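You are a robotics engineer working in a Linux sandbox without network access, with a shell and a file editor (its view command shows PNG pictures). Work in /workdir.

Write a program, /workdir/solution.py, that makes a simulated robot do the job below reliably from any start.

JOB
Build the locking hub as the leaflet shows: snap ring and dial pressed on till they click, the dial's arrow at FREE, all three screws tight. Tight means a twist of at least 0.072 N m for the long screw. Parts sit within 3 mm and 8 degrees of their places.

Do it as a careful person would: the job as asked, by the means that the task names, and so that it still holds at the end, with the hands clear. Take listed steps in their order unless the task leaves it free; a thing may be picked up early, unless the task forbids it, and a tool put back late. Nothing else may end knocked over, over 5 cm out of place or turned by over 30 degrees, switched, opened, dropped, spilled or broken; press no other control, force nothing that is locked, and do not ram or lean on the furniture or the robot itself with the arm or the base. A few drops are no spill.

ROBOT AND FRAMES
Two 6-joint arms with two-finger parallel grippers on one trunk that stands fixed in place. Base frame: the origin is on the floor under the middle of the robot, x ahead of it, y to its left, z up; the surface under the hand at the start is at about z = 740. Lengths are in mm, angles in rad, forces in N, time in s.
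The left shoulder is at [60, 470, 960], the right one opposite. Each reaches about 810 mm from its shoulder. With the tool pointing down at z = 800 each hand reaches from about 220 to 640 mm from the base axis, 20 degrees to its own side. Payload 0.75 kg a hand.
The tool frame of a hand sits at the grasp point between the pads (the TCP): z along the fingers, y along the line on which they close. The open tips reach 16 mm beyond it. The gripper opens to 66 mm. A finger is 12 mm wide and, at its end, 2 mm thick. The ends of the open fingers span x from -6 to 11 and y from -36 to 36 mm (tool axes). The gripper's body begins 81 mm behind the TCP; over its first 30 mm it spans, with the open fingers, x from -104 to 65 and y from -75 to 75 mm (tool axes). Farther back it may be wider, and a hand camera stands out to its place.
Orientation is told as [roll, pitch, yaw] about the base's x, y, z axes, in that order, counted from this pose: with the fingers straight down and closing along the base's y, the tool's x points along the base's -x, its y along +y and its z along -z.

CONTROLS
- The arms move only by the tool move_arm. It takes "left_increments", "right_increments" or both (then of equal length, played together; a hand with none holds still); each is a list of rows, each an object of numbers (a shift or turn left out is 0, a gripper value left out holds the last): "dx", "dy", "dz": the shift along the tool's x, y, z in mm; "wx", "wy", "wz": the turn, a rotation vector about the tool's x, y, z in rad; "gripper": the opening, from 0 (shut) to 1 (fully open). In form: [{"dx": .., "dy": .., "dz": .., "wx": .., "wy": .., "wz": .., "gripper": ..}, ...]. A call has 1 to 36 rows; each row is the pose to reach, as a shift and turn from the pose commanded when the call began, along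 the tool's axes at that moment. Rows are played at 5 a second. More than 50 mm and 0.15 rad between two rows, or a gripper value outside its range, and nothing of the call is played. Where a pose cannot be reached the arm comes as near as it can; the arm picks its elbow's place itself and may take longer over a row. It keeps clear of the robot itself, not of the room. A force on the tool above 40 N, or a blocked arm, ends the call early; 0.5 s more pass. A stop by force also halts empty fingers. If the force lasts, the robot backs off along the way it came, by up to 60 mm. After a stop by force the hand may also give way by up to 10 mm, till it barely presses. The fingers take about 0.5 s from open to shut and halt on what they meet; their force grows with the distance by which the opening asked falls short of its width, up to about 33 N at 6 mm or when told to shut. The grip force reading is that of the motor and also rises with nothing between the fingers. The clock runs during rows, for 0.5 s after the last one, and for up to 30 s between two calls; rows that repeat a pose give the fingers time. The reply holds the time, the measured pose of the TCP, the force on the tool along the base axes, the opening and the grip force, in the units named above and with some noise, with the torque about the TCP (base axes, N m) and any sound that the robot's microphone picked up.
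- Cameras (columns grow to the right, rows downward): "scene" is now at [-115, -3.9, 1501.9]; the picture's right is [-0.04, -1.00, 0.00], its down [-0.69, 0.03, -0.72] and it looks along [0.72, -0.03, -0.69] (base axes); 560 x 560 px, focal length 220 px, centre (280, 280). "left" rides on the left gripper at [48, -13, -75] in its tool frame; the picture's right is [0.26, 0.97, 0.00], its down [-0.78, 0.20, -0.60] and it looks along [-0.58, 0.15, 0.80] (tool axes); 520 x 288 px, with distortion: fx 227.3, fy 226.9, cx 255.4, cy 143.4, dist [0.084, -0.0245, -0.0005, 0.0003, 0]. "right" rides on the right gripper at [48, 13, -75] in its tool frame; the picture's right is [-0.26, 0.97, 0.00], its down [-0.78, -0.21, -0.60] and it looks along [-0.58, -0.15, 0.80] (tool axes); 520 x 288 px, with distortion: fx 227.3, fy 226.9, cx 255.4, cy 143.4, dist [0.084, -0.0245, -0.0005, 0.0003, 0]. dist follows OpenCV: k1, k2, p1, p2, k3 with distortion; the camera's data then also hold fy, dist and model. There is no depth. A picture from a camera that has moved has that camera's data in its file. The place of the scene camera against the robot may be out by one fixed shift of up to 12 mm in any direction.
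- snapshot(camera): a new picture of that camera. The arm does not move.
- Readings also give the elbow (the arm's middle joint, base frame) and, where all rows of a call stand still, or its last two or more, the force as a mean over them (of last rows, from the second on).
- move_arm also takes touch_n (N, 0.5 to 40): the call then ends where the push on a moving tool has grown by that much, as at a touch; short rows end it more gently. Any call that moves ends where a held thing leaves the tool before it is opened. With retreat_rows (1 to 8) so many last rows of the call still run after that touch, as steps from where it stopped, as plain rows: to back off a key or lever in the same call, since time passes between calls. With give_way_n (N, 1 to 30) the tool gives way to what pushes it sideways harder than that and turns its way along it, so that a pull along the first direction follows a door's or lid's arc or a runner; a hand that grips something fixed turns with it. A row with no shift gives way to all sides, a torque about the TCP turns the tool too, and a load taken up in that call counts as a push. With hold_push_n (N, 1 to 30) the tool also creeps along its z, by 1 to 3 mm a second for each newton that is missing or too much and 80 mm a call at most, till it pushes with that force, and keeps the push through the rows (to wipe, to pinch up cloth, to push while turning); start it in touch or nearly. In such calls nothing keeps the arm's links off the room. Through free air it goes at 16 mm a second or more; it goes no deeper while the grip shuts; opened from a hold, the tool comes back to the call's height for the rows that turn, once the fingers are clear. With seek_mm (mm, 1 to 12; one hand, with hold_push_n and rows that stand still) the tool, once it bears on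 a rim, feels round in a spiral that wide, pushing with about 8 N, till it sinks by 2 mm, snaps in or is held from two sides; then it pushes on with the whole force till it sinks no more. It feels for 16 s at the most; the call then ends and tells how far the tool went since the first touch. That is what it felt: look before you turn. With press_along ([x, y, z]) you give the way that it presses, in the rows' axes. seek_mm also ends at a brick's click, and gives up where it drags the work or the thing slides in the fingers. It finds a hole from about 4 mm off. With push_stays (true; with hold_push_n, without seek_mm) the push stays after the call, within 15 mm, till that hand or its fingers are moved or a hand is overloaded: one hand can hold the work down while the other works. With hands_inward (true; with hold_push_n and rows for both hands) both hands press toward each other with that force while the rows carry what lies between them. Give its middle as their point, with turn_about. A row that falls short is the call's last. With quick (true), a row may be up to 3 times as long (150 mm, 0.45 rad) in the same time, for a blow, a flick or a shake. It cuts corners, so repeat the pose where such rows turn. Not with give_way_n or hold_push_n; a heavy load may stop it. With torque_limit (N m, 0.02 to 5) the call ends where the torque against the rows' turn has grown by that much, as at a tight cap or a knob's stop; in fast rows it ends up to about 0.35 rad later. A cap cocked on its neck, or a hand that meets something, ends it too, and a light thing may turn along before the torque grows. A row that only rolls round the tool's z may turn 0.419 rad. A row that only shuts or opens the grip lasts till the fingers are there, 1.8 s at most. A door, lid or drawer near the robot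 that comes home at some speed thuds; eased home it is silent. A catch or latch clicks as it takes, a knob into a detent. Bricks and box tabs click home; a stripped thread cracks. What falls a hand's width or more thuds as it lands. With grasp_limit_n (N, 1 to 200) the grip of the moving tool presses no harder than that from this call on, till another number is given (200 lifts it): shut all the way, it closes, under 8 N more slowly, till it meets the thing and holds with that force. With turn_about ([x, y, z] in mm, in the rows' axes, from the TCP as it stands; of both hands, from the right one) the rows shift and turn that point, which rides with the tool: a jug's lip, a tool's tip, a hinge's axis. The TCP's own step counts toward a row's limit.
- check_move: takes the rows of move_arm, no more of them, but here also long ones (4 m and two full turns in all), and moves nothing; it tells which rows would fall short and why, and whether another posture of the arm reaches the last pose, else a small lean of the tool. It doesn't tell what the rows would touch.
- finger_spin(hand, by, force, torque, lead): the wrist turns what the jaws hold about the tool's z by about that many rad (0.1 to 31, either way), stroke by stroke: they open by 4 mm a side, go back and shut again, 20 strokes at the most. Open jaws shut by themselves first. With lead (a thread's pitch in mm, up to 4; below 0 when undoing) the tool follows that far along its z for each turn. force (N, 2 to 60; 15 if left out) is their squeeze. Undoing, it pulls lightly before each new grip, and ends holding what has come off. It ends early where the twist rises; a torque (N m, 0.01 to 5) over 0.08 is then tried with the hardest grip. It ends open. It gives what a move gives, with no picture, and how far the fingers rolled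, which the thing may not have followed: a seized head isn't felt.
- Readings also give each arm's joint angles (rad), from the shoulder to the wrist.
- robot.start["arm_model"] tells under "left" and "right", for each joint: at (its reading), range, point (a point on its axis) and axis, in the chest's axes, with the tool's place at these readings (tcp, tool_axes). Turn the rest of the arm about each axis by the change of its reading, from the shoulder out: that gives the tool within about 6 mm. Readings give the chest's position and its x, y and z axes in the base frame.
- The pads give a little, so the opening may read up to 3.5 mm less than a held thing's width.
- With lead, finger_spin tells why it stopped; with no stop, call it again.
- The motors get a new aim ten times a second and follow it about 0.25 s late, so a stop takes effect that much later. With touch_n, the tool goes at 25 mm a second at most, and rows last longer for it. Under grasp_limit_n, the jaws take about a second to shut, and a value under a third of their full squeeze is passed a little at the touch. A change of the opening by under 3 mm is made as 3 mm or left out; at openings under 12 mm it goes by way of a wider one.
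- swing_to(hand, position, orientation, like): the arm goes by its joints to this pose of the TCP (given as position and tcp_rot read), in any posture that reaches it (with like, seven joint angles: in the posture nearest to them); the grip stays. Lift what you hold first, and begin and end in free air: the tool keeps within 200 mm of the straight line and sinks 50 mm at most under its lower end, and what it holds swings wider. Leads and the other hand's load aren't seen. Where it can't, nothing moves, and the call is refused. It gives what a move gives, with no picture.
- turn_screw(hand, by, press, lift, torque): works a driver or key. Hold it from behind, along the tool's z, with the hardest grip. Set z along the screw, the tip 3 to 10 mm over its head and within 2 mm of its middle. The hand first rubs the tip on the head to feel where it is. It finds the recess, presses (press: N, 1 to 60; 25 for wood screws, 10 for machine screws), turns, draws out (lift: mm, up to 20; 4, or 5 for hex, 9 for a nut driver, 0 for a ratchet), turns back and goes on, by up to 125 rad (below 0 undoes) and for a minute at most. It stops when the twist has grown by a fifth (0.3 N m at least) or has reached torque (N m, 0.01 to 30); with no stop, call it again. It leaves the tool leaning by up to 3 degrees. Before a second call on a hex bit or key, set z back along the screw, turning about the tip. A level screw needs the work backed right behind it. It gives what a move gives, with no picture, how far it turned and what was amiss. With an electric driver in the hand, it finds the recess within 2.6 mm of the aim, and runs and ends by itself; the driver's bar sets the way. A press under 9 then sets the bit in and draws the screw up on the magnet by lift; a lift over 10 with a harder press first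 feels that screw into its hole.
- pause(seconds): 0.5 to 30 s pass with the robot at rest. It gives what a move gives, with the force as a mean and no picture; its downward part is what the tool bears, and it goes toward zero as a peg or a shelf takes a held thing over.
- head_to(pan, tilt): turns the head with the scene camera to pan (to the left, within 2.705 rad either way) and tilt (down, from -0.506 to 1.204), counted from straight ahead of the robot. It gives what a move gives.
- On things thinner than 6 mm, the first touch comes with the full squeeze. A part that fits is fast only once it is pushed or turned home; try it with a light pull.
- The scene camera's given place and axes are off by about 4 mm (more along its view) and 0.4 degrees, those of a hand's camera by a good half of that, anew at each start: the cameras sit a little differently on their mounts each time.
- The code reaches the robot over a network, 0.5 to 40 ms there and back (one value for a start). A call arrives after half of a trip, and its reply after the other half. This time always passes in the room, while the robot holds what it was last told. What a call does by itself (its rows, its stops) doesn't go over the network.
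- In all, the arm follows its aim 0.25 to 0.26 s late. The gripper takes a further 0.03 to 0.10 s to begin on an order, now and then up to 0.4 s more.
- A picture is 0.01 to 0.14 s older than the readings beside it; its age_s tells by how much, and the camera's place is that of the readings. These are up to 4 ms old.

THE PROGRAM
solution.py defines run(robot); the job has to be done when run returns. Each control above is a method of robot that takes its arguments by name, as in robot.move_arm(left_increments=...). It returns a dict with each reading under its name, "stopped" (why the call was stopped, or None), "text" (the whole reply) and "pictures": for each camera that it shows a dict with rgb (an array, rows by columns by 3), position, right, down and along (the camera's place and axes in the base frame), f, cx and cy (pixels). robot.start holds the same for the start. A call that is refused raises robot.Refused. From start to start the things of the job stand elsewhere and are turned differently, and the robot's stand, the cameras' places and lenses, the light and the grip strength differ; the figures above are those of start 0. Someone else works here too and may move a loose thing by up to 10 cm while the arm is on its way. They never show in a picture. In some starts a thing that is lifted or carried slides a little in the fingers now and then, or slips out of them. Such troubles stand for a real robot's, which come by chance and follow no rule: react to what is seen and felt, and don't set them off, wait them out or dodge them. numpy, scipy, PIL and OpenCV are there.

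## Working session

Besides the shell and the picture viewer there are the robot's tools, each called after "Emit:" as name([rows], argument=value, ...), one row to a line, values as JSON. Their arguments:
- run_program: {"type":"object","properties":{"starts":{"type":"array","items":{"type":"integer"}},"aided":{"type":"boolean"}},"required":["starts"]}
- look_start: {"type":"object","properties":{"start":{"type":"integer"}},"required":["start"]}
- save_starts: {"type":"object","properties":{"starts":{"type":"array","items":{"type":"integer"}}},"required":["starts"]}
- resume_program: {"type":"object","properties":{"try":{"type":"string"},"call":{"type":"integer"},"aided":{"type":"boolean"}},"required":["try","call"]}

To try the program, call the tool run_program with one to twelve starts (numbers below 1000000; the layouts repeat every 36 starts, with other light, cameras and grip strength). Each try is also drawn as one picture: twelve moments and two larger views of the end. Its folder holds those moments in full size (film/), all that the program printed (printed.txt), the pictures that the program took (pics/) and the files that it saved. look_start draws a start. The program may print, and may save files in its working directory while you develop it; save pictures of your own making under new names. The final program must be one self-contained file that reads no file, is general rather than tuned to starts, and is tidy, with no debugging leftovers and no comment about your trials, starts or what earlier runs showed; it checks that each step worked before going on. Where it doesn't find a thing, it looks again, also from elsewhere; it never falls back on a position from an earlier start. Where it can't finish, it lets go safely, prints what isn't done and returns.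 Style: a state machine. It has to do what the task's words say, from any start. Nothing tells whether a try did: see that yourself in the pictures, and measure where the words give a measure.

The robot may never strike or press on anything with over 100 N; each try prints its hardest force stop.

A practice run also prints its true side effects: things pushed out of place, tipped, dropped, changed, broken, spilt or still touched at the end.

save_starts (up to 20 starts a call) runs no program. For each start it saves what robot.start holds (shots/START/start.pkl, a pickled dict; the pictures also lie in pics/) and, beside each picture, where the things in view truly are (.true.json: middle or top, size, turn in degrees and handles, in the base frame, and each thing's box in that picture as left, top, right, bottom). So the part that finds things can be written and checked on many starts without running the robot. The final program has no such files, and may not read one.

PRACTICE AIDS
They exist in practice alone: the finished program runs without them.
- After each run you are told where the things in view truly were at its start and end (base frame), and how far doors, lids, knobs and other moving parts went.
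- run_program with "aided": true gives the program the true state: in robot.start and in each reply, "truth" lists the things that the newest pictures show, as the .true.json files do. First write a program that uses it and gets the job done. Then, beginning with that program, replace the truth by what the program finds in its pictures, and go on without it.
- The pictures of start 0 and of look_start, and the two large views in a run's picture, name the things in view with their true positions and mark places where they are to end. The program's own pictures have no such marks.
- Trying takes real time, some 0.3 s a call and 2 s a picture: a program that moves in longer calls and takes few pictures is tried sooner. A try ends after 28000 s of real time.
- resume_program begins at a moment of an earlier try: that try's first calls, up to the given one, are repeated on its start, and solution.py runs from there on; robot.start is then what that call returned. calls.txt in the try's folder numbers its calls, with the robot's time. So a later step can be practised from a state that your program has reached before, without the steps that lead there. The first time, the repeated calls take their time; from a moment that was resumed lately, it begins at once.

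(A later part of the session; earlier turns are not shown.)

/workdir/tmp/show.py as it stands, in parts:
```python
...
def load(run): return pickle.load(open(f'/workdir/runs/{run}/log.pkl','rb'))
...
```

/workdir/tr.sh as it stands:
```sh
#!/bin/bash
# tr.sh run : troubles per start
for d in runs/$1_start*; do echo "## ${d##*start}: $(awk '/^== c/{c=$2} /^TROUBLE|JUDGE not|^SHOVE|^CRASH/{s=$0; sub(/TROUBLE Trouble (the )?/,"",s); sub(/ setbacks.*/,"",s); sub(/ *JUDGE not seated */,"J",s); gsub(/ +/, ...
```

```bash
cd /workdir && sed -n 341,700p src/k_job.py
```

```text
        """Puts the part on the table, to be taken anew."""
        arm, place = self.move.arm, self.move.place
        self.use(arm)
        arm.set_trim(np.eye(4))
        self.travel(arm, self.holding_at(shifted(place, UP * 18)))
        self.in_hand(arm, [arm.look()])
        arm.sink(self.holding_at(place), arm.held.pose[:3, 3], -8.0, 3.0)
        self.leave()
        return self.choose

    # -- states: fitting a part

    def insert(self):
        """Enters the held part and lowers it."""
        arm, part = self.move.arm, self.part
        mark_point(self, 'h%d' % len(self.fitted))
        part.presses, part.coaxed, arm.heard, self.attempt = 0, 0, False, self.move
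        self.move.axes = (self.goal(part, 0, self.move.turn) @ self.move.grip)[:3, :3]
        self.travel(arm, self.aim(part.entry + 13))
        self.enter()
        if part.shape is SCREW:
            return self.feed
        if part.free < part.entry and part.shape is not PIN:
            self.lower()
        mark_point(self, 'i%d' % len(self.fitted))
        self.let_go(arm)
        return self.inspect

    def feed(self):
        """Takes a screw on through the body, drawing the cover's hole over the body's on the way."""
        arm, screw = self.move.arm, self.part
        arm.sink(self.aim(0), arm.held.pose[:3, 3], BODY_TOP + 10, 3.0)
        screw.mate = BASE
        for k in range(8):
            aside = polar(0.45 * k ** 0.5, 2.4 * k)
            arm.line(shifted(self.aim(BODY_TOP + 8), aside), 1.5, free=False)
            self.sight(arm)
            arm.line(shifted(self.aim(BODY_TOP + 3), aside), 1.5, free=False)
            if self.lower(aside) < BODY_TOP - 5:
                self.let_go(arm)
                return self.inspect
        raise Trouble("the screw does not find the body's hole")

    def inspect(self):
        """Measures how the part sits on the hub."""
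        self.move = self.attempt
        arm, part = self.move.arm, self.part
        home = self.goal(part, part.seat, self.move.turn)
        top = apply(home, [0, 0, part.height])
        if not self.watched(arm):
            self.use(arm)
        self.travel(arm, watch_pose(arm, self.move.axes, top, 140 + part.radius, self.blocks()), OPENING)
        if not self.watched(arm):
            self.watch(arm, top)
        pictures, marks, doubts, rest = self.stereo(arm)
        part.pose = home
        doubts[part] = doubt([2, 2, 12, 0.1, 0.1, 0.1])
        level = [shifted(home, UP * z) for z in np.arange(0, min(part.entry - part.seat, 40) + 3, 3.0)]
        hanging = [level[max(len(level) - k, 0)] @ pose(R=R) for R in TILTS[:8] for k in (2, 4) if not part.rod]
        fit = max((Fit([*marks, part], pictures, doubts, starts={part: start}, hiding=rest) for start in level + hanging),
                  key=lambda fit: fit.score(part) + fit.score())
        note(fit)
        self.adopt(arm, fit, pictures, marks)
        say('  inspect pics', [p.index for p in pictures], 'part', np.array([fit.score(part, p) for p in pictures]), 'hub', np.array([[fit.score(t, p) for p in pictures] for t in marks]).ravel(), 'off', np.round(untwist(inv(home) @ keep_turn(part, fit.poses[part], home)) * DEG, 1), truth_of(self, part, home))
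        score = min(fit.score(part, picture) for picture in pictures) if part.dropped else fit.score(part)
        part.pose = keep_turn(part, fit.poses[part], home) if score > UNSEEN else None
        mark_point(self, 'n%d' % len(self.fitted))
        if part.pose is None:
            raise Trouble("the %s is not seen on the hub" % part.name)
        return self.judge

    def judge(self):
        """Decides what the part on the hub still needs."""
        part = self.part
        off = self.offset(part.pose, part.seat)
        lined_up = norm(off[:2]) < part.play + 1.5 and norm(off[3:5]) < 0.15 and abs(off[5]) < 0.1
        pressed_home = self.move.arm.heard or part.shape is PIN and part.presses > 1
        seated = lined_up and off[2] < (16.0 if part.shape is SCREW else 4.5 if pressed_home else 2.5)
        if seated and (pressed_home or not part.force or part.presses > 3):
            if part.shape not in (CAM, COVER, DIAL):
                part.pose = self.goal(part, part.seat, self.move.turn)
            self.fitted.append(part)
            self.progress()
            return self.choose
        self.setbacks += 0.5
        say('  JUDGE not seated', np.round(off * DEG, 1))
        if self.setbacks > PATIENCE:
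            return self.finish
        if lined_up and part.force and part.pose[2, 3] < FLANGE + part.entry - 3 * (part.shape is SNAP_RING):
            return self.press
        return self.coax if part.sway > 0.2 and norm(off[:2]) < 7 and part.coaxed < 3 else self.plan

    def coax(self):
        """Draws a ring or the cover, which hangs on its mate, toward its high side with the shut fingertips."""
        arm, part, R = self.move.arm, self.part, self.move.axes
        centre, tip = apply(part.pose, [0, 0, part.height]), fingertip(R)
        way = unit(((self.goal(part, 0) - part.pose @ part.nose)[:3, 3] - 20 * part.pose[:3, 2]) * [1, 1, 0])
        T = pose([*centre[:2], max(centre[2], FLANGE + 33)] - R @ tip, R)
        self.travel(arm, shifted(T, UP * 16), 0.0)
        arm.approach(T, tip, 0.8)
        for place in (T, shifted(T, way * (part.shape.tubes[0, 3] + 3.0))):
            arm.line(shifted(place, UP * arm.miss(place, tip)[2]), 2.0, free=False)
            arm.sink(place, tip, -12.0, 3.0)
            arm.relax()
        arm.rise(22)
        part.coaxed += 1
        return self.inspect

    def press(self):
        """Presses the part home with the fingertips."""
        arm, part, R = self.move.arm, self.part, self.move.axes
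        tip = fingertip(R)
        T = pose(apply(part.pose, [0, 0, part.height]) - R @ tip, R)
        self.travel(arm, shifted(T, UP * 16), 20.0 if part.shape is SNAP_RING else 0.0)
        way = arm.approach(T, tip, 0.6)
        arm.follow([way(height) for height in (1.5, 0, -1.5)], free=False)
        for force in np.linspace(8, part.force, 6):
            stopped = arm.press(shifted(T, UP * (arm.miss(T, tip)[2] - 1.0)), tip, -UP * force, rows=2)
            say('    poke %.0f' % force, arm.miss(T, tip) @ rot_z(arm.azimuth(T[:3, 3])), 'F', np.round(arm.force @ rot_z(arm.azimuth(T[:3, 3]))), extra(arm.reply)[:80])
            if arm.heard or stopped:
                break
        part.presses += 1
        self.setbacks += 0.5
        arm.relax()
        arm.rise(20)
        return self.inspect

    # -- states: the screws

    def run_down(self):
        """Runs a screw down with the fingers, stroke by stroke."""
        screw = self.part
        arm, poses = self.finger_stroke(screw)
        if len(poses) < 6:
            raise Trouble("no hand can turn the screw")
        head, poses = apply(inv(poses[0]) @ screw.pose, [0, 0, 62]), poses[::2]
        self.use(arm)
        self.travel(arm, shifted(poses[len(poses) // 2], UP * 30), OPENING)
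        self.take_bearings(arm)
        arm.follow([arm.joints(shifted(T, UP * 22)) for T in poses[len(poses) // 2::-1]], FINGER_GAP)
        way = arm.approach(poses[0], head, 1.0, 11.0, 20.0)
        arm.follow([way(height) for height in (8, 5, 2, 0)], grasp_limit_n=200)
        misses, lift = 0, 0.0
        while screw.owed > 0 and misses < 6:
            start, stroke = heading_of(arm.tool), [arm.joints(shifted(T, UP * lift)) for T in poses]
            m0 = arm.miss(poses[0], head)
            stopped = arm.follow([stroke[0], *stroke], 0.0, free=False)
            held, slipped = 6.2 < arm.width < 10.2 and not stopped, "left the tool" in (stopped or "")
            screw.owed -= max(wrap(start - heading_of(arm.tool)), 0.2) * (held or slipped)
            screw.owed *= not (slipped and screw.owed < 4.0)
            misses += not held
            say('    turn owed %.1f' % screw.owed, 'm0', np.round(m0, 1), 'm1', np.round(arm.miss(poses[-1], head), 1), 'w', arm.width, 'F', np.round(arm.force), 'lift %.1f' % lift, 'real %.0f' % (_time.time() - _t0))
            arm.follow([stroke[-1]] * 2 + (stroke[::-1] if screw.owed > 0 else []), FINGER_GAP, free=False)
            lift = np.clip(lift - 0.5 * arm.miss(poses[0], head)[2], -3.0, 2.0)
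        arm.rise(25)
        arm.look(); say('   ', truth_of(self, screw, screw.pose))
        mark_point(self, 'r%d' % self.parts.index(screw))
        if screw.owed > 0:
            raise Trouble("the fingers do not get hold of the screw")
        return self.choose

    def study(self):
        """Looks down on a screw, or on the driver in its holder, to see how its cross is turned."""
        part = self.part
        top = apply(part.pose, [0, 0, part.height])
        views = {arm: self.views_down(arm, top) for arm in self.arms}
        arm = min(views, key=lambda arm: min((cost for cost, _ in views[arm]), default=np.inf))
        self.use(arm)
        arm.set_trim(np.eye(4))
        self.travel(arm, ranked(views[arm]), OPENING)
        if part is self.driver:
            picture = arm.look()
            score, found = spot(DRIVER, [picture], [part.pose], 12, IN_HOLDER * [1, 1, 1, 1, 1, 5], part.period)
            note_pose(picture, DRIVER, found)
            clear, cross = score > UNSEEN, yaw_of(found)
            say('STUDY driver pic', picture.index, 'score %.2f' % score, 'change %.0f' % np.degrees(wrap(cross - yaw_of(part.pose), part.period)), 'cross %.0f' % np.degrees(cross), 'cost %.2f' % min(c for c, _ in views[arm]))
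            part.pose = part.pose @ pose(R=rot_z(clear * wrap(cross - yaw_of(part.pose), part.period)))
        else:
            self.take_bearings(arm)
            picture = arm.look()
            score, cross = cross_in(picture, top)
            note_pose(picture, SCREW, part.pose)
            say('STUDY', self.parts.index(part), arm.side, 'pic', picture.index, 'score %.2f' % score, 'cross %.0f' % np.degrees(cross), 'cost %.2f' % min(c for c, _ in views[arm]), truth_of(self, part, part.pose))
            clear, cross = score > SEEN, cross + self.chance.normal(0, 0.07 * max(part.tries - 2, 0))
        if clear or self.setbacks > 2:
            part.cross = cross
        self.setbacks += not clear
        return self.choose

    def next_screw(self):
        """Chooses the screw that suits the grip on the driver best; if none does, the driver is put back."""
        odds = []
        for screw in self.slack_screws():
            self.driver.home = screw.home
            _, turns = self.driver_arc(self.move.arm)
            if len(turns) and screw.cross is not None:
                odds.append((screw.prospect(turns[0], SWING_STEP * len(turns)), screw))
        say('  odds', [(self.parts.index(s), round(o, 2)) for o, s in odds])
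        best, self.screw = best_of(odds)
        return self.tighten if best > 0.15 else self.stow

    def tighten(self):
        """Sets the driver on the screw a little short of the recess's turn, and sweeps it round."""
        arm, driver, screw = self.move.arm, self.driver, self.screw
        driver.home, screw.tries = screw.home, screw.tries + 1
        _, turns = self.driver_arc(arm)
        idle = ((turns[0] - screw.cross - 0.1) % (np.pi / 2) - 0.3) * (screw.tries % 2)
        self.move.turn = turns[int(np.clip(idle / SWING_STEP, 0, max(len(turns) - 22, 0)))] - yaw_of(self.base.pose)
        mark_point(self, 'd%d_%d' % (self.parts.index(screw), screw.tries))
        say('TIGHTEN', self.parts.index(screw), 'arc', round(np.degrees(SWING_STEP * len(turns))), 'from', round(np.degrees(turns[0])), 'start', round(np.degrees(self.move.turn + yaw_of(self.base.pose))), 'cross', round(np.degrees(screw.cross)), truth_of(self, screw, screw.pose))
        if screw.tries % 2 == 0:
            screw.cross, screw.owed = None, 4 * np.pi * (screw.tries % 6 == 0)
        self.travel(arm, self.aim(driver.entry + 13))
        screw.tight = self.enter() < driver.entry + 2.5 and self.twist()
        arm.relax()
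        arm.rise(18)
        self.use(arm)
        self.in_hand(arm, [arm.look()]); say('   tight', screw.tight, truth_of(self, screw, screw.pose))
        if screw.tight:
            self.progress()
        return self.next_screw

    def twist(self):
        """Sweeps the driver round under a push; tells whether the twist rose to its limit, twice at the same turn."""
        arm, driver, stops = self.move.arm, self.driver, []
        self.park(arm.partner)
        tip, (poses, turns) = arm.held.pose[:3, 3], self.driver_arc(arm)
        poses = shifted(poses, UP * (arm.sink(self.aim(driver.entry), tip, -2.5, 6.0) - 0.7))
        while len(stops) < 8 and len(poses):
            here = yaw_of(arm.tool @ arm.held.pose)
            ahead = poses[abs(wrap(turns - here)).argmin():][:36]
            arm.press(ahead[0], tip, -UP * DRIVER_PUSH, rows=2)
            stopped = arm.sweep(ahead[1:], tip, -UP * DRIVER_PUSH, torque_limit=TWISTS[len(stops) % 2])
            stops.append(yaw_of(arm.tool @ arm.held.pose))
            say('    swept from %.0f to %.0f of %.0f' % (np.degrees(here), np.degrees(stops[-1]), np.degrees(turns[-1])), 'tip', np.round(apply(inv(self.goal(driver, 0)) @ arm.tool, tip), 1), 'h %.1f' % (apply(ahead[0], tip)[2] - FLANGE), 'tq', arm.reply[arm.side + '_ft_torque'], 'F', np.round(arm.force), 'w', arm.width)
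            if "torque" not in (stopped or ""):
                break
            if len(stops) > 1 and abs(wrap(stops[-1] - stops[-2])) < 0.35:
                return True
        return False

    def stow(self):
        """Puts the driver back in its holder."""
        arm, (q, held) = self.move.arm, self.driver_rest
        self.use(arm)
        arm.set_trim(np.eye(4))
        rest = arm.true_pose(q) @ held
        self.travel(arm, self.holding_at(shifted(rest, UP * 54)))
        for k in range(12):
            self.in_hand(arm, [arm.look()])
            T, tip = self.holding_at(shifted(rest, polar(1.4 * k ** 0.5, 2.4 * k))), arm.held.pose[:3, 3]
            arm.approach(shifted(T, UP * 39), tip, 0.8)
            if arm.sink(T, tip, 2.0, 3.0) < 12.0:
                self.let_go(arm)
                arm.look(); say('   stowed', truth_of(self, self.driver, self.driver.pose))
                return self.choose
        raise Trouble("the driver does not go into its holder")

    # -- states: setbacks, and the end

    def recover(self):
        """Frees the hands after a setback. A part that is still held is tried again or put down."""
        for arm in self.arms:
            arm.grip(None)
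            if not arm.holds():
                if arm.held:
                    place = self.goal(self.part, self.part.entry)
                    over_hub = self.attempt is self.move and norm((arm.tool @ arm.held.pose - place)[:2, 3]) < 20
                    self.part.pose, self.part.dropped, arm.held = place if over_hub else None, True, None
                arm.grip(min(arm.width + 8, OPENING))
            arm.unwind()
            if arm.tool[2, 3] < 900:
                arm.line(arm.raised(arm.tool, arm.tool[2, 3] + 35), 6.0)
        holding = any(arm.held for arm in self.arms)
        if self.setbacks > PATIENCE + 3 * holding:
            return self.finish
        if not self.floors:
            return self.prepare
        if not holding:
            if self.setbacks % 4 >= 3:
                self.survey()
            return self.choose
        if self.part is self.driver:
            return self.stow
        if self.part.shape is SCREW:
            self.part.mate = COVER
            return self.insert
        way_down = self.way_down(self.move.arm, inv(self.move.arm.held.pose) if self.part.rod else self.move.grip)
        if self.move.place is None and (way_down.worth < 0 or self.part.rod and self.setbacks < 3):
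            return self.insert
        self.move = way_down if way_down.worth >= 0 else self.move
        return self.set_down

    def finish(self):
        """Lets go of what is still held, on whatever is under it, and takes the hands away."""
        for arm in self.arms:
            if arm.held:
                arm.sink(arm.tool, PINCH, TABLE - arm.tool[2, 3], 3.0)
                self.let_go(arm)
            self.park(arm)
        return None

    def report(self):
        undone = ["the %s is not fitted" % part.name for part in self.parts if part not in self.fitted]
        undone += ["a screw is not tight" for screw in self.slack_screws() if screw in self.fitted]
        print("Not done: %s." % "; ".join(undone) if undone else "The hub is built.")


def run(robot):
    job = Job(robot)
    state = job.prepare
    while state:
        try:
            state = state()
        except (Trouble, robot.Refused, np.linalg.LinAlgError) as trouble:
            print("Setback: %s." % trouble)
            job.setbacks += 1
            state = job.recover if job.setbacks < PATIENCE + 8 else None
    job.report()
```

```bash
cd /workdir && cat d.sh; ./d.sh 058_start54 'PLAN hub cover' 70 200
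```

```text
#!/bin/bash
# d.sh run_start 'from-pattern' nlines [width]
awk -v p="$2" '$0~p{f=1} f{print}' runs/$1/dbg.txt | grep -v "calibrated\|  hub \|push \|poke \|approach\|stroke\| expected\|fixtures\|fall short" | cut -c1-${4:-200} | head -${3:-30}
PLAN hub cover right worth 1.80 at [ 544. -131.  740.] tilt 0.01 lean 0.35 heading -52 turn 0 None False t 765
  first pic 153 score 0.83 [ 0.5 -1.1  0.7  0.4 -0.  -0.5] TRUE 539 -137 z740..760 yaw 267 tilt 0
  second pic 154 score [0.83 0.85] [-0.2 -0.9  0.1 -0.1 -0.1  0.3] [ 542.31 -130.91  740.94]
  miss [-0.1  -0.46 -2.19]
  width 40.9 force 32.0
  hand pics [155] part [0.72] hub [] w 39.8 slid [ 2.5  2.   0.3  4.5 -5.3 -2. ]
== h9 call 637 t 791 real 1428
  hand pics [157, 158] part [0.81 0.79] hub [0.9  0.9  0.05 0.74 0.   0.73 0.   0.81] w 39.6 slid [ 0.6  0.9  0.1  2.8 -2.6 -0.3]
    off [ 1.8 -0.2 66.   3.  -3.  -0.1] cams [ 0.6 -0.4  0.2  0.2 -0.1  0. ] [ 0.1 -0.3  0.3 -0.  -0.   0. ] TRUE 498 -14 z831..860 yaw 0 tilt 4
  hand pics [159, 160] part [0.85 0.76] hub [0.9  0.9  0.22 0.7  0.   0.23 0.04 0.  ] w 39.6 slid [ 0.   0.1 -0.   0.2 -0.3 -0. ]
    off [-0.1  1.5 50.9  2.1 -1.9  0.1] cams [-0.7  0.1  0.3  0.   0.  -0.2] [-0.4  0.4 -0.4  0.   0.   0. ] TRUE 497 -13 z817..843 yaw 0 tilt 3
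  hand pics [161, 162] part [0.83 0.76] hub [0.93 0.91 0.2  0.7  0.   0.26 0.01 0.  ] w 39.6 slid [ 0.  -0.  -0.   0.  -0.1  0. ]
    off [ 1.4  1.5 50.8  2.  -1.9 -0.2] cams [-0.2  0.  -0.  -0.1 -0.1 -0.1] [-0.3  0.1 -0.   0.   0.   0. ] TRUE 498 -13 z817..843 yaw 0 tilt 3
  hand pics [163, 164] part [0.82 0.76] hub [0.93 0.92 0.13 0.7  0.   0.32 0.04 0.  ] w 39.6 slid [-0.1  0.   0.   0.2 -0.2 -0.4]
    off [ 1.9  0.9 51.   2.4 -2.3 -0.3] cams [ 0.9  0.9  1.7  0.2 -0.1  0.2] [ 0.1  0.1  0.2  0.   0.  -0. ] TRUE 499 -13 z817..844 yaw 0 tilt 3
  hand pics [165, 166] part [0.83 0.77] hub [0.97 0.91 0.19 0.67 0.   0.25 0.01 0.  ] w 39.6 slid [ 0.1  0.1 -0.  -0.   0.2  0.4]
    off [ 0.8  1.2 51.3  2.3 -1.9  0.1] cams [-1.3 -0.8 -1.7 -0.2  0.  -0.2] [0.1 0.2 0.2 0.1 0.  0. ] TRUE 498 -13 z816..843 yaw 0 tilt 3
  hand pics [167, 168] part [0.84 0.75] hub [0.94 0.91 0.24 0.69 0.   0.26 0.01 0.  ] w 39.6 slid [ 0.   0.  -0.   0.3 -0.1 -0. ]
    off [ 2.2  1.5 50.9  2.6 -2.   0.3] cams [ 0.9  0.4  0.9  0.  -0.1  0. ] [-0.   0.1  0.1  0.   0.   0. ] TRUE 499 -13 z816..843 yaw 0 tilt 3
  hand pics [169, 170] part [0.84 0.76] hub [0.94 0.92 0.16 0.68 0.   0.3  0.   0.  ] w 39.6 slid [ 0.2  0.3  0.1  0.6 -0.5 -0.1]
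    off [ 0.7  0.2 50.9  3.1 -2.8 -0.2] cams [-0.7 -0.4 -0.8  0.   0.  -0.1] [-0.1 -0.1  0.2  0.  -0.   0. ] TRUE 498 -14 z815..844 yaw 0 tilt 4
== i9 call 687 t 854 real 1575
  inspect pics [171, 172] part [0.8  0.77] hub [0.94 0.92 0.39 0.61 0.   0.37 0.53 0.4 ] off [-0.7  0.9 11.7 10.5  9.   1. ] TRUE 497 -15 z799..849 yaw 0 tilt 14
== n9 call 694 t 863 real 1604
  JUDGE not seated [ 1.9 -2.7 11.2 10.5  9.   1. ]
  inspect pics [173, 174] part [0.78 0.74] hub [0.95 0.91 0.51 0.62 0.   0.07 0.41 0.21] off [-1.   0.5 11.1  2.7 11.1  5.1] TRUE 497 -13 z803..845 yaw 5 tilt 12
== n9 call 713 t 890 real 1669
  JUDGE not seated [ 1.9 -0.4 10.8  2.7 11.1  5.1]
  inspect pics [175, 176] part [0.76 0.79] hub [0.94 0.92 0.27 0.53 0.   0.   0.76 0.88] off [-0.8  0.2  7.1 -0.4  0.2  5.2] TRUE 495 -13 z810..830 yaw 6 tilt 0
== n9 call 732 t 918 real 1735
  JUDGE not seated [ 0.   0.1  7.1 -0.4  0.2  5.2]
  inspect pics [177, 178] part [0.8  0.79] hub [0.95 0.92 0.31 0.53 0.   0.   0.85 0.85] off [ 0.1  0.3  7.3 -0.1  0.4  5.5] TRUE 496 -13 z810..830 yaw 6 tilt 0
== n9 call 750 t 944 real 1802
  JUDGE not seated [-0.1  0.3  7.3 -0.1  0.4  5.5]
TROUBLE Trouble no hand can take the hub cover in shove setbacks 2.0 t 944
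 sought hub cover 0.18 0 None 
 sought hub cover 0.16 0 None 
TROUBLE Trouble the hub is not seen from the side in inspect setbacks 5.0 t 1160
 sought hub cover 0.11 0 None 
  inspect pics [280, 281] part [0.77 0.7 ] hub [0.93 0.84 0.44 0.61 0.   0.   0.75 0.74] off [-0.8  0.4  7.5  0.6  0.6  5.9] TRUE 496 -13 z810..830 yaw 6 tilt 0
== n9 call 1077 t 1281 real 2164
  JUDGE not seated [-0.6  0.   7.5  0.6  0.6  5.9]
TROUBLE Trouble no hand can take the hub cover in shove setbacks 8.5 t 1281
TROUBLE Trouble the hub is not seen from the side in inspect setbacks 9.5 t 1311
TROUBLE Trouble the hub is not seen from the side in inspect setbacks 10.5 t 1335
 sought hub cover 0.22 0 None 
 sought hub cover 0.17 0 None 
  inspect pics [354, 355] part [0.76 0.7 ] hub [0.94 0.85 0.47 0.66 0.   0.   0.76 0.77] off [-0.7  0.1  7.4  0.3  0.5  5.8] TRUE 496 -13 z810..830 yaw 6 tilt 0
== n9 call 1324 t 1553 real 2447
  JUDGE not seated [-0.5 -0.1  7.4  0.3  0.5  5.8]
TROUBLE Trouble no hand can take the hub cover in shove setbacks 14.0 t 1553
END t 1573 real 2466 fitted 9 tight 0 troubles 6
```

```bash
cd /workdir && ./d.sh 058_start78 'PLAN hub cover' 110 200 | cut -c1-200 | grep -v '^  hub \|calibrated' | head -90
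```

```text
PLAN hub cover right worth 0.88 at [612. -83. 740.] tilt 0.00 lean 0.60 heading 29 turn 340 [410. -85.] True t 812
  first pic 169 score 0.83 [-0.7 -1.4  0.1 -0.2 -0.1  0.1] TRUE 609 -81 z740..760 yaw -11 tilt 0
  second pic 170 score [0.82 0.79] [-0.3 -0.3  0.6 -0.1  0.2 -0.2] [611.05 -84.03 740.75]
  miss [1.04 1.1  0.52]
  width 40.8 force 8.2
PLAN hub cover right worth 1.19 at [426. -93. 740.] tilt 0.00 lean 0.00 heading -10 turn 320 [410.   5.] False t 857
  first pic 171 score 0.81 [ 2.2  1.   4.1  0.3 -0.4  0. ] TRUE 425 -92 z740..760 yaw -19 tilt 0
  second pic 172 score [0.69 0.78] [-1.2 -1.6 -1.6 -0.2  0.4  0.5] [426.35 -93.96 742.5 ]
  miss [-0.5  -1.19 -1.34]
  width 39.9 force 31.3
  hand pics [173] part [0.82] hub [] w 39.6 slid [-1.5 -0.7 -0.2 -1.2  3.   1. ]
  hand pics [174] part [0.81] hub [] w 39.6 slid [-0.1 -0.  -0.  -0.2  0.1  0. ]
PLAN hub cover left worth 1.58 at [411.   4. 740.] tilt 0.00 lean 0.35 heading -60 turn 0 None False t 903
  first pic 175 score 0.88 [ 1.2  0.8  0.7  0.2 -0.1  0.1] TRUE 409 5 z740..760 yaw -40 tilt 0
  second pic 176 score [0.87 0.83] [-0.6 -0.2  0.3 -0.1  0.3  0. ] [411.47   4.17 741.06]
  miss [ 1.69 -1.44  2.28]
  width 37.8 force 31.0
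TROUBLE Trouble the fingers missed the hub cover in pick setbacks 1.0 t 923
PLAN hub cover left worth 1.53 at [411.   4. 740.] tilt 0.00 lean 0.35 heading -100 turn 0 None False t 929
  first pic 177 score 0.84 [ 2.1 -1.8  2.2  0.5  1.5  0.5] TRUE 409 2 z740..760 yaw -38 tilt 0
  second pic 178 score [0.85 0.81] [ 0.1  0.2 -0.8 -0.4 -1.   0.8] [412.12   1.53 741.49]
  miss [-1.12  0.25 -2.21]
  width 40.8 force 31.4
  hand pics [179] part [0.73] hub [] w 39.4 slid [ 1.6 -3.1 -0.2 -8.8 -4.7 -1.7]
== h9 call 791 t 951 real 1592
  hand pics [181, 182] part [0.76 0.76] hub [0.8  0.77 0.81 0.68 0.   0.62 0.   0.73] w 39.4 slid [ 0.2 -0.1 -0.1 -0.5 -0.1  0. ]
    off [-0.5  0.2 59.  -4.3 -3.5  0.3] cams [ 0.1 -0.2 -0.3 -0.3  0.   0. ] [ 0.6  0.1  0.6  0.  -0.   0. ] TRUE 545 35 z822..854 yaw 0 tilt 5
  hand pics [183, 184] part [0.8  0.69] hub [0.87 0.8  0.8  0.64 0.   0.48 0.05 0.48] w 39.3 slid [ 0.  -0.1  0.  -0.2 -0.1 -0.1]
    off [ 1.1 -1.7 50.5 -3.8 -4.3 -0.2] cams [ 0.   0.   0.3 -0.  -0.2  0. ] [-0.8  0.1 -0.1  0.   0.  -0. ] TRUE 547 33 z813..845 yaw 0 tilt 6
  hand pics [185, 186] part [0.79 0.72] hub [0.86 0.79 0.83 0.65 0.   0.48 0.   0.52] w 39.3 slid [ 0. -0. -0. -0. -0. -0.]
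    off [ 1.1 -0.9 50.6 -4.1 -4.2  0.2] cams [-0.1  0.2  0.1 -0.1 -0.  -0.1] [-0.4  0.1  0.1  0.  -0.  -0. ] TRUE 547 34 z813..845 yaw 0 tilt 6
  hand pics [187, 188] part [0.8  0.74] hub [0.9  0.8  0.79 0.65 0.   0.56 0.   0.53] w 39.3 slid [ 0.  -0.  -0.  -0.1 -0.1 -0. ]
    off [ 1.2 -1.4 50.3 -4.  -4.4  0. ] cams [ 0.  -0.2 -0.   0.1 -0.1  0.1] [ 0.1  0.   0.4  0.  -0.  -0. ] TRUE 547 33 z813..845 yaw 0 tilt 6
  hand pics [189, 190] part [0.8  0.74] hub [0.88 0.79 0.8  0.64 0.   0.51 0.   0.48] w 39.3 slid [ 0.  -0.  -0.  -0.1 -0.1  0. ]
    off [ 1.  -1.3 50.3 -4.3 -4.5  0.2] cams [-0.   0.1  0.1 -0.   0.  -0.1] [ 0.2 -0.2  0.   0.  -0.  -0. ] TRUE 547 33 z813..845 yaw 0 tilt 6
  hand pics [191, 192] part [0.8  0.75] hub [0.84 0.76 0.85 0.63 0.   0.61 0.   0.48] w 39.3 slid [ 0.  -0.   0.  -0.1 -0.  -0. ]
    off [ 0.3 -1.1 50.2 -4.3 -4.6 -0.1] cams [-0.1  0.1  0.2 -0.   0.1 -0.1] [-0.2 -0.1 -0.2  0.  -0.  -0. ] TRUE 546 33 z812..845 yaw 0 tilt 6
== i9 call 827 t 997 real 1701
  inspect pics [193, 194] part [0.82 0.68] hub [0.97 0.76 0.71 0.52 0.   0.   0.84 0.8 ] off [ 0.4 -1.4  7.4  0.4  0.4  9. ] TRUE 546 34 z810..830 yaw 10 tilt 0
== n9 call 834 t 1004 real 1723
  JUDGE not seated [-0.1 -0.6  7.4  0.4  0.4  9. ]
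  inspect pics [195, 196] part [0.82 0.68] hub [0.96 0.8  0.66 0.56 0.   0.   0.89 0.79] off [-0.3 -0.2  7.2  0.3  0.4  9. ] TRUE 546 34 z810..830 yaw 10 tilt 0
== n9 call 852 t 1026 real 1792
  JUDGE not seated [ 0.2 -0.5  7.2  0.3  0.4  9. ]
  inspect pics [197, 198] part [0.83 0.68] hub [0.98 0.78 0.69 0.54 0.   0.   0.91 0.82] off [ 0.5 -0.5  7.3  0.4  0.5  9.1] TRUE 546 34 z810..830 yaw 10 tilt 0
== n9 call 870 t 1049 real 1837
  JUDGE not seated [ 0.5 -0.4  7.3  0.4  0.5  9.1]
  inspect pics [199, 200] part [0.85 0.71] hub [0.96 0.8  0.79 0.56 0.   0.   0.93 0.82] off [ 0.9 -0.6  7.4  0.4  0.5  9. ] TRUE 547 34 z810..830 yaw 10 tilt 0
== n9 call 891 t 1076 real 1911
  JUDGE not seated [ 0.7 -0.4  7.4  0.4  0.5  9. ]
TROUBLE Trouble no hand can take the hub cover in shove setbacks 4.0 t 1076
TROUBLE Trouble the hub is not seen from the side in inspect setbacks 5.0 t 1104
TROUBLE Trouble the hub is not seen from the side in inspect setbacks 6.0 t 1131
 sought hub cover 0.14 0 None 
 sought hub cover 0.20 0 None 
TROUBLE Trouble the hub is not seen from the side in inspect setbacks 9.0 t 1334
 sought hub cover 0.14 0 None 
TROUBLE Trouble the hub is not seen from the side in inspect setbacks 12.0 t 1458
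 sought hub cover 0.17 0 None 
TROUBLE Trouble the hub is not seen from the side in inspect setbacks 15.0 t 1581
END t 1596 real 2427 fitted 9 tight 0 troubles 7
```

```bash
cd /workdir && ./d.sh 058_start82 'PLAN hub cover' 46 230; cat tmp/mv.py
```

```text
PLAN hub cover right worth 0.35 at [613.  12. 740.] tilt 0.00 lean 0.94 heading 51 turn 10 [ 575. -100.] True t 711
  first pic 149 score 0.77 [-0.9 -1.8  0.9 -0.5  0.1 -0. ] TRUE 603 8 z740..760 yaw 11 tilt 0
  second pic 150 score [0.63 0.33] [ 3.6  3.  -1.5  0.5 -1.   0.2] [615.76  13.22 739.54]
  miss [0.6  2.03 5.33]
  width 40.8 force 8.9
PLAN hub cover right worth 1.61 at [570. -90. 740.] tilt 0.00 lean 0.28 heading 60 turn 290 [380. -40.] False t 746
  first pic 151 score 0.87 [ 4.3  1.8  3.5 -1.2  0.8  4.8] TRUE 563 -91 z740..760 yaw 14 tilt 0
  second pic 152 score [0.87 0.68] [-1.5  0.2 -1.3  0.1 -0.3 -0.2] [572.16 -87.44 742.28]
  miss [0.97 0.64 3.18]
  [626] STOPPED: stopped in row 2 (right hand): the force on the tool passed its limit at 40 N (the readings are from after the stop); the commanded pose is now the me
  width 0.0 force 21.7
TROUBLE Trouble the fingers missed the hub cover in pick setbacks 0.5 t 770
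PLAN hub cover right worth 1.56 at [572. -87. 741.] tilt 0.02 lean 0.35 heading 55 turn 40 [380. -40.] False t 776
  first pic 153 score 0.92 [ 4.8 -0.3  2.2  0.6 -0.5 -1.7] TRUE 565 -92 z740..760 yaw 13 tilt 0
  second pic 154 score [0.91 0.37] [-0.8  0.1 -1.2  0.  -0.3  0. ] [576.16 -86.6  741.83]
  miss [ 1.07 -0.43  3.4 ]
  width 36.6 force 32.6
TROUBLE Trouble the fingers missed the hub cover in pick setbacks 1.5 t 796
PLAN hub cover right worth 1.70 at [576. -87. 740.] tilt 0.01 lean 0.78 heading 53 turn 340 [365. -10.] True t 803
  first pic 155 score 0.88 [ 2.5 -1.5  1.9  0.3 -0.3  2. ] TRUE 569 -90 z740..760 yaw 15 tilt 0
  second pic 156 score [0.87 0.76] [-1.3  0.9  0.5  0.1  0.3  0.1] [577.48 -86.91 742.89]
  miss [1.11 0.19 0.97]
  width 40.6 force 9.2
TROUBLE Trouble the hand did not come up freely in drag setbacks 2.5 t 832
  NO CHECKED WAY
TROUBLE Trouble the hand was stopped on its way in recover setbacks 3.5 t 839
PLAN hub cover right worth 2.25 at [499. -61. 740.] tilt 0.01 lean 0.10 heading 70 turn 10 [365. -10.] True t 844
  NO CHECKED WAY
TROUBLE Trouble the hand was stopped on its way in close_in setbacks 4.5 t 849
PLAN hub cover right worth 2.43 at [499. -61. 740.] tilt 0.01 lean 0.10 heading -30 turn 30 [365. -10.] True t 855
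  first pic 157 score 0.17 [ -18.5   16.     3.3    0.1   -0.1 -113.7] TRUE 484 -57 z740..760 yaw 2 tilt 0
TROUBLE Trouble the hub cover is not where it was in close_in setbacks 5.5 t 861
 sought hub cover 0.92 0 (array([494., -53., 742.]), 0) TRUE 484 -57 z740..760 yaw 2 tilt 0
PLAN hub cover right worth 2.54 at [494. -53. 740.] tilt 0.00 lean 0.20 heading 42 turn 340 [380. -40.] False t 954
  first pic 190 score 0.91 [ 1.2  1.1  2.2 -0.3 -0.5  0.3] TRUE 484 -57 z740..760 yaw 2 tilt 0
  second pic 191 score [0.89 0.53] [-1.2 -0.8 -0.4  0.1  0.   0.1] [493.7  -52.67 741.93]
  miss [-0.6  -0.54 -1.55]
  width 39.8 force 33.1
  hand pics [192] part [0.76] hub [] w 39.8 slid [-1.1 -0.6  0.2  0.2 -0.3 -1.4]
  hand pics [193] part [0.81] hub [] w 39.8 slid [-0.  -0.   0.   0.1 -0.   0. ]
PLAN hub cover left worth 2.35 at [381. -37. 740.] tilt 0.00 lean 0.10 heading -150 turn 0 None False t 1006
  first pic 194 score 0.80 [ 0.9  1.8  1.5  0.  -0.   0.3] TRUE 373 -39 z740..760 yaw -20 tilt 0
  second pic 195 score [0.79 0.87] [ 0.4  0.5 -1.2  0.3 -0.1 -0.1] [382.84 -34.77 740.29]
  miss [-0.57  0.39 -3.69]
  width 39.8 force 33.0
  hand pics [196] part [0.87] hub [] w 39.8 slid [-0.4 -0.2  0.2  0.   0.1 -0.2]
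import pickle,sys,numpy as np
np.set_printoptions(precision=3,suppress=True,linewidth=200)
run,a,b=sys.argv[1],int(sys.argv[2]),int(sys.argv[3])
f=open('/workdir/runs/%s/moves.pkl'%run,'rb')
while True:
    try: m=pickle.load(f)
    except EOFError: break
    if a<=m['call']<=b: print(m['call'],m['side'][0],'n',m['n'],'free' if m['free'] else '    ','goal',m['goal'],'dq',m['q']-m['goal'],'err',np.round(m['err'],1),'F',np.round(m['force']),(m['stop'] or '')[:20])
```

```bash
cd /workdir && ./tr.sh 058 | cut -c1-220; python3 - <<'E'
import pickle
d=pickle.load(open('shots/0/start.pkl','rb')) if __import__('os').path.exists('shots/0/start.pkl') else None
if d:
    for j in d['arm_model']['right']['joints'] if 'joints' in d['arm_model']['right'] else d['arm_model']['right'].items(): print(j)
E
```

```text
## 44: <c0> J[ 0.6 -0.4 5.9 -3.1 1.6 -0. ]; J[-0.2 0.7 0.3 0.5 1.8 -0. ]; <c1> J[ 0.5 -0.4 -2.1 0.3 -1.5 -0. ]; J[-0.5 -0.6 -1.8 2.4 0.1 0. ]; <c4> J[-0.8 -0.2 2.1 2.2 3.3 0. ]; <c13ttt> J[ 1.1 -1.3 3. -1.6 -0.7 4.3]; EN
## 47: <c0> J[0.5 0. 4.6 7.4 2.8 0. ]; J[ 0.3 -0.3 0.3 2.9 2.7 0. ]; <c1> J[ 0.4 -0.1 4.5 4. 1.5 -0. ]; J[ 0.2 -0.2 1.3 2.4 1.4 -0. ]; <c4> J[-0.2 0.1 2.5 2.3 -0.8 -0. ]; <c13> hand met something on its way down in tight
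## 48: <c0> J[ 0.5 -1.2 3.8 2.7 0.3 -0. ]; J[ 0.1 -0.6 0.4 1.8 0.9 0. ]; <c1> J[-0. 0.1 7.4 -3.7 0. 0. ]; J[ 0.1 -0.2 1.7 -2.8 0.4 0. ]; <c4> J[ 0.2 -0.1 1.2 -2. -1.3 -0. ]; <c13ttt> J[-0.2 -0.5 3.8 0.1 1. -0.8]; END t 1
## 49: <c0> J[0.3 0.4 3.9 3. 1. 0. ]; J[0. 0.1 1.1 2.3 0.7 0. ]; <c1> J[ 0.2 0.5 4.7 -3.5 2.3 0. ]; J[ 0.2 0.3 1.3 -0.7 1.7 0. ]; <c4> J[-0.7 -0.6 3.6 -4.7 2.1 0. ]; <c12> two views of the long screw do not agree in clos
## 51: <c0> J[-0.5 -0.6 5.1 0.2 1.7 -0. ]; J[-0.7 -0.5 1.7 2.5 3.2 0. ]; <c1> dowel pin is not where it was in close_in; J[ 0.3 -0.3 4.5 1.2 5.2 0. ]; J[ 0.4 -0. 1.4 1.6 2.1 0. ]; <c4> J[-0.2 -0. 2.9 -0.1 2.6 -0. ]; <c13
## 52: <c0> J[-0.1 -0.4 5.2 0.2 2.4 -0. ]; J[-0. -0.3 1.2 -0.7 2.3 0. ]; <c1> J[-0.2 0.3 2.9 -1.1 0.8 -0. ]; J[-0.4 0.5 0.5 -1.7 -0.1 0. ]; <c3> hand was stopped on its way in insert; <c4> J[ 0. 0.1 2.1 -2.4 0.1 0. ]; <c
## 54: <c0> J[-0.9 0.2 4.4 -0.9 -4.6 -0. ]; J[-0.5 0.4 0.6 0.8 -3.3 -0. ]; <c1> J[ 0.7 0.1 1.9 -2.7 4.1 0. ]; J[ 0.1 0.7 -0.6 -1. 2.6 -0. ]; <c4> J[ 0.3 -0.1 2.3 0.7 -0.4 -0. ]; <c9> J[ 1.9 -2.7 11.2 10.5 9. 1. ]; J[ 1.9
## 78: <c0> J[ 0.3 -0.7 3.8 0.6 2.3 -0. ]; J[ 0.3 -0.3 1. 0.2 0.2 0. ]; <c1> J[-0.3 -0.3 6.2 -1.1 0.2 0. ]; J[-0.5 -0.5 1. -0.2 -1. -0. ]; <c2> J[-0.2 -0. 20.6 12.4 -8.2 0. ]; J[-0.1 -0.2 20.5 12.2 -8.5 -0. ]; J[ 0.2 0.2
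## 79: <c0> J[ 0.2 -0. 2.8 1.3 2.3 0. ]; J[ 0.1 0.3 0.5 1. 0.3 -0. ]; <c1> J[ 0.4 0.3 6.2 2. -1.8 -0. ]; J[-0.4 -0.4 4.1 5.1 -0.6 0. ]; <c3> J[-0.4 0.2 3. 2.3 0.4 -0.5]; <c4> J[-0.3 -0.1 2.7 -0.8 0.7 0. ]; <c13tt> hand m
## 81: <c0> J[ 0.5 -0.2 4.5 0.7 3.8 -0. ]; J[ 0.6 -0.1 1.2 0.9 1.4 0. ]; <c1> J[ 0.5 0.3 4.9 0.7 2. -0. ]; J[0.4 0.4 0.9 1.5 0.8 0. ]; <c4> J[-0. -0.2 2. -0.3 0.4 0. ]; <c9> hub cover is not where it was in close_in; <c1
## 82: <c0> J[ 0.1 -0.4 4.1 -0.4 0.5 -0. ]; J[0.4 0.3 0.9 1.2 0.3 0. ]; <c1> J[-0.4 -0.3 8.2 -5.3 0.3 0. ]; J[ 0.1 -0.7 1. -3. -0.1 -0. ]; <c4> J[-0. 0.6 2.6 3.3 0.1 0. ]; <c9> fingers missed the hub cover in pick; finge
## 86: <c0> fingers missed the dowel pin in pick; J[-0.2 -0.1 4. -1.6 -1.1 -0. ]; J[-0.5 -0.2 2.4 -3.7 -0.1 0. ]; <c1> J[ 0.3 -0.1 6. -5. 0.6 0. ]; J[ 0.5 -0.2 3.4 -5.1 -0.4 0. ]; <c4> J[-0.7 -0.1 3.2 -2.3 3.4 0. ]; <c6>
('at', [0.88, 0.14364, 0.0, 1.28125, -0.00175, 1.73311, 0.87458])
('range', [[-3.05433, 3.05433], [-1.81514, 1.22173], [0.0, 0.0], [0.03491, 3.10669], [-3.05433, 3.05433], [-1.8326, 2.19911], [-3.05433, 3.05433]])
('point', [[60.0, -470.0, -48.1], [60.0, -470.0, 0.0], [60.0, -470.0, 0.0], [124.9, -391.5, 288.4], [251.0, -239.0, 317.5], [314.0, -162.7, 332.1], [313.0, -164.1, 227.3]])
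('axis', [[0.0, 0.0, 1.0], [-0.7708, 0.6371, 0.0], [0.0, 0.0, 0.0], [-0.7708, 0.6371, 0.0], [0.6303, 0.7626, 0.1455], [-0.7706, 0.6373, -0.0017], [-0.009, -0.0135, -0.9999]])
('slides', [False, False, False, False, False, False, False])
('tcp', [312.3, -165.4, 132.3])
('tool_axes', [[-1.0, -0.0043, 0.0083], [-0.0044, 0.9999, -0.0135], [-0.0082, -0.0135, -0.9999]])
```

```bash
cd /workdir && grep -n -B3 -A16 'did not come up freely in drag' runs/058_start82/dbg.txt | cut -c1-330; grep -n 'TROUBLE Trouble the hand did not come up' -B3 runs/058_start82/dbg.txt | head -3 | cut -c1-40; python3 tmp/mv.py 058_start82 660 720 | cut -c1-190; ./tr.sh 058 | sed 's/J\[[^]]*\];//g' | cut -c1-400
```

```text
330-  width 40.6 force 9.2
331-  [665] TEXT: right hand out of reach, approached as far as the arm can: row 17 (row 17: joint 6 at its end (1 is at the shoulder); short by 4.0 mm and 0.035 rad)
332-  [668] TEXT: right hand out of reach, approached as far as the arm can: row 4 (row 4: the arm can't take that pose from this posture; short by 3.0 mm and 0.017 rad)
333:TROUBLE Trouble the hand did not come up freely in drag setbacks 2.5 t 832
334-  [673] TEXT: right hand out of reach, approached as far as the arm can: row 1 (row 1: the arm can't take that pose from this posture; short by 10.0 mm and 0.07 rad)
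335-  [674] TEXT: right hand would fall short: row 1, 2, 3, 4, 5, 6, 7, 8, 9 (row 1: the arm can't take that pose from this posture; short by 20.0 mm and 0.105 rad; another postu
336-  [675] TEXT: right hand would fall short: row 1, 2, 3, 4, 5, 6, 7, 8, 9, 10 (row 1: the arm can't take that pose from this posture; short by 16.0 mm and 0.087 rad; another p
337-  [676] TEXT: right hand would fall short: row 1, 2, 3, 4, 5, 6, 7, 8, 9, 10, 11 (row 1: the arm can't take that pose from this posture; short by 17.0 mm and 0.087 rad; anoth
338-  [677] TEXT: right hand would fall short: row 1, 2, 3, 4, 5, 6, 7, 8, 9, 10 (row 1: the arm can't take that pose from this posture; short by 18.0 mm and 0.087 rad; another p
339-  [678] TEXT: right hand would fall short: row 1, 2, 3, 4, 5, 6, 7, 8, 9, 10 (row 1: the arm can't take that pose from this posture; short by 18.0 mm and 0.087 rad; another p
340-  [679] TEXT: right hand would fall short: row 1, 2, 3, 4, 5, 6, 7, 8, 9 (row 1: the arm can't take that pose from this posture; short by 20.0 mm and 0.105 rad; another postu
341-  NO CHECKED WAY
342-  [680] TEXT: right hand out of reach, approached as far as the arm can: row 1 (row 1: the arm can't take that pose from this posture; short by 23.0 mm and 0.087 rad)
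343-TROUBLE Trouble the hand was stopped on its way in recover setbacks 3.5 t 839
344-  [685] TEXT: right hand out of reach, approached as far as the arm can: row 1 (row 1: the arm can't take that pose from this posture; short by 19.0 mm and 0.105 rad)
345-PLAN hub cover right worth 2.25 at [499. -61. 740.] tilt 0.01 lean 0.10 heading 70 turn 10 [365. -10.] True t 844
346-  [686] TEXT: right hand would fall short: row 1, 2, 3, 4, 5, 6, 7, 8, 9, 10, 11, 12, 13, 14, 15, 16, 17, 18, 19 (row 1: the arm can't take that pose from this posture; short
347-  [687] TEXT: right hand would fall short: row 1, 2, 3, 4, 5, 6, 7, 8, 9, 10, 11, 12, 13, 14, 15, 16, 17, 18, 19, 20, 21, 22, 23 (row 1: the arm can't take that pose from thi
348-  [688] TEXT: right hand would fall short: row 1, 2, 3, 4, 5, 6, 7, 8, 9, 10, 11, 12, 13, 14, 15, 16, 17, 18, 19, 20, 21, 22, 23, 24, 25 (row 1: the arm can't take that pose 
349-  [689] TEXT: right hand would fall short: row 1, 2, 3, 4, 5, 6, 7, 8, 9, 10, 11, 12 (row 1: the arm can't take that pose from this posture; short by 35.0 mm and 0.105 rad; a
330-  width 40.6 force 9.2
331-  [665] TEXT: right hand out of reac
332-  [668] TEXT: right hand out of reac
660 r n 8 free goal [ 0.521  0.916  1.286  0.939  0.413 -1.36 ] dq [ 0.004 -0.    -0.004 -0.012  0.002  0.01 ] err [-0.8  2.6  1.1] F [-5. -3.  3.] 
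661 r n 8 free goal [ 0.521  0.916  1.286  0.939  0.413 -1.36 ] dq [-0.     0.001 -0.001 -0.009  0.004  0.009] err [-0.6 -0.2 -0.7] F [-7. -3.  3.] 
662 r n 4      goal [ 0.516  0.937  1.276  0.981  0.423 -1.404] dq [-0.001 -0.003  0.005  0.021 -0.003 -0.019] err [ 0.4 -0.2  1.4] F [-5. -3.  4.] 
668 r n 4 free goal [ 0.727  0.724  1.638  2.225  0.064 -2.327] dq [ 0.025  0.005  0.017  0.373 -0.001 -0.366] err [-15.    6.   -8.9] F [ 4.  4. -6.] out of reach
673 r n 6 free goal [ 0.752  0.646  1.662 -0.039  0.122 -0.07 ] dq [ 0.002  0.079 -0.001  2.557 -0.085 -2.551] err [ -2.2  -4.2 -38.3] F [ 2.  3. -6.] out of reach
680 r n 19 free goal [ 0.299 -0.314  2.187 -0.055  1.32   0.023] dq [ 0.455  1.026 -0.521  2.464 -1.295 -2.531] err [ 192.3  319.1 -190.4] F [ 3.  2. -5.] out of reach
685 r n 6 free goal [ 0.755  0.629  1.669 -0.28   0.158  0.173] dq [ 0.     0.08  -0.002  2.684 -0.136 -2.68 ] err [ -0.6   0.  -35.3] F [ 3.  4. -6.] out of reach
## 44: <c0>   <c1>   <c4>  <c13ttt>  END t 2346 real 6502 fitted 14 tight 3 troubles 0
## 47: <c0>   <c1>   <c4>  <c13> hand met something on its way down in tighten; hand met something on its way down in tighten; <c13t> stubby screwdriver is not seen in the fingers in tighten; stubby screwdriver is not where it was in close_in; END t 2940 real 5346 fitted 13 tight 1 troubles 4
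## 48: <c0>   <c1>   <c4>  <c13ttt>  END t 1950 real 5228 fitted 14 tight 3 troubles 0
## 49: <c0>   <c1>   <c4>  <c12> two views of the long screw do not agree in close_in; two views of the long screw do not agree in close_in; <c13ttt>  END t 2089 real 5246 fitted 14 tight 3 troubles 2
## 51: <c0>   <c1> dowel pin is not where it was in close_in;   <c4>  <c13ttt>  END t 2025 real 4254 fitted 14 tight 3 troubles 1
## 52: <c0>   <c1>   <c3> hand was stopped on its way in insert; <c4>  <c13ttt>  END t 2196 real 4705 fitted 14 tight 3 troubles 1
## 54: <c0>   <c1>   <c4>  <c9>     no hand can take the hub cover in shove; hub is not seen from the side in inspect;  no hand can take the hub cover in shove; hub is not seen from the side in inspect; hub is not seen from the side in inspect;  no hand can take the hub cover in shove; END t 1573 real 2466 fitted 9 tight 0 troubles 6
## 78: <c0>   <c1>   <c2>     <c4>  <c9> fingers missed the hub cover in pick;     no hand can take the hub cover in shove; hub is not seen from the side in inspect; hub is not seen from the side in inspect; hub is not seen from the side in inspect; hub is not seen from the side in inspect; hub is not seen from the side in inspect; END t 1596 real 2427 fitted 9 tight 0 troubles 7
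## 79: <c0>   <c1>   <c3>  <c4>  <c13tt> hand met something on its way down in tighten; <c13ttt>  END t 2324 real 5530 fitted 14 tight 3 troubles 1
## 81: <c0>   <c1>   <c4>  <c9> hub cover is not where it was in close_in; <c13> fingers do not get hold of the screw in run_down; <c13t> hand was stopped on its way in stow; <c13ttt>   END t 2964 real 6931 fitted 14 tight 3 troubles 3
## 82: <c0>   <c1>   <c4>  <c9> fingers missed the hub cover in pick; fingers missed the hub cover in pick; hand did not come up freely in drag; hand was stopped on its way in recover; hand was stopped on its way in close_in; hub cover is not where it was in close_in; <c13> stubby screwdriver does not go in in tighten; hand met something on its way down in tighten; <c13tt> hand met something on it
## 86: <c0> fingers missed the dowel pin in pick;   <c1>   <c4>  <c6> hand was stopped on its way in set_down; <c8> two views of the nylon cam do not agree in close_in; nylon cam is not where it was in close_in; <c13ttt>  END t 2409 real 4408 fitted 14 tight 3 troubles 4
```

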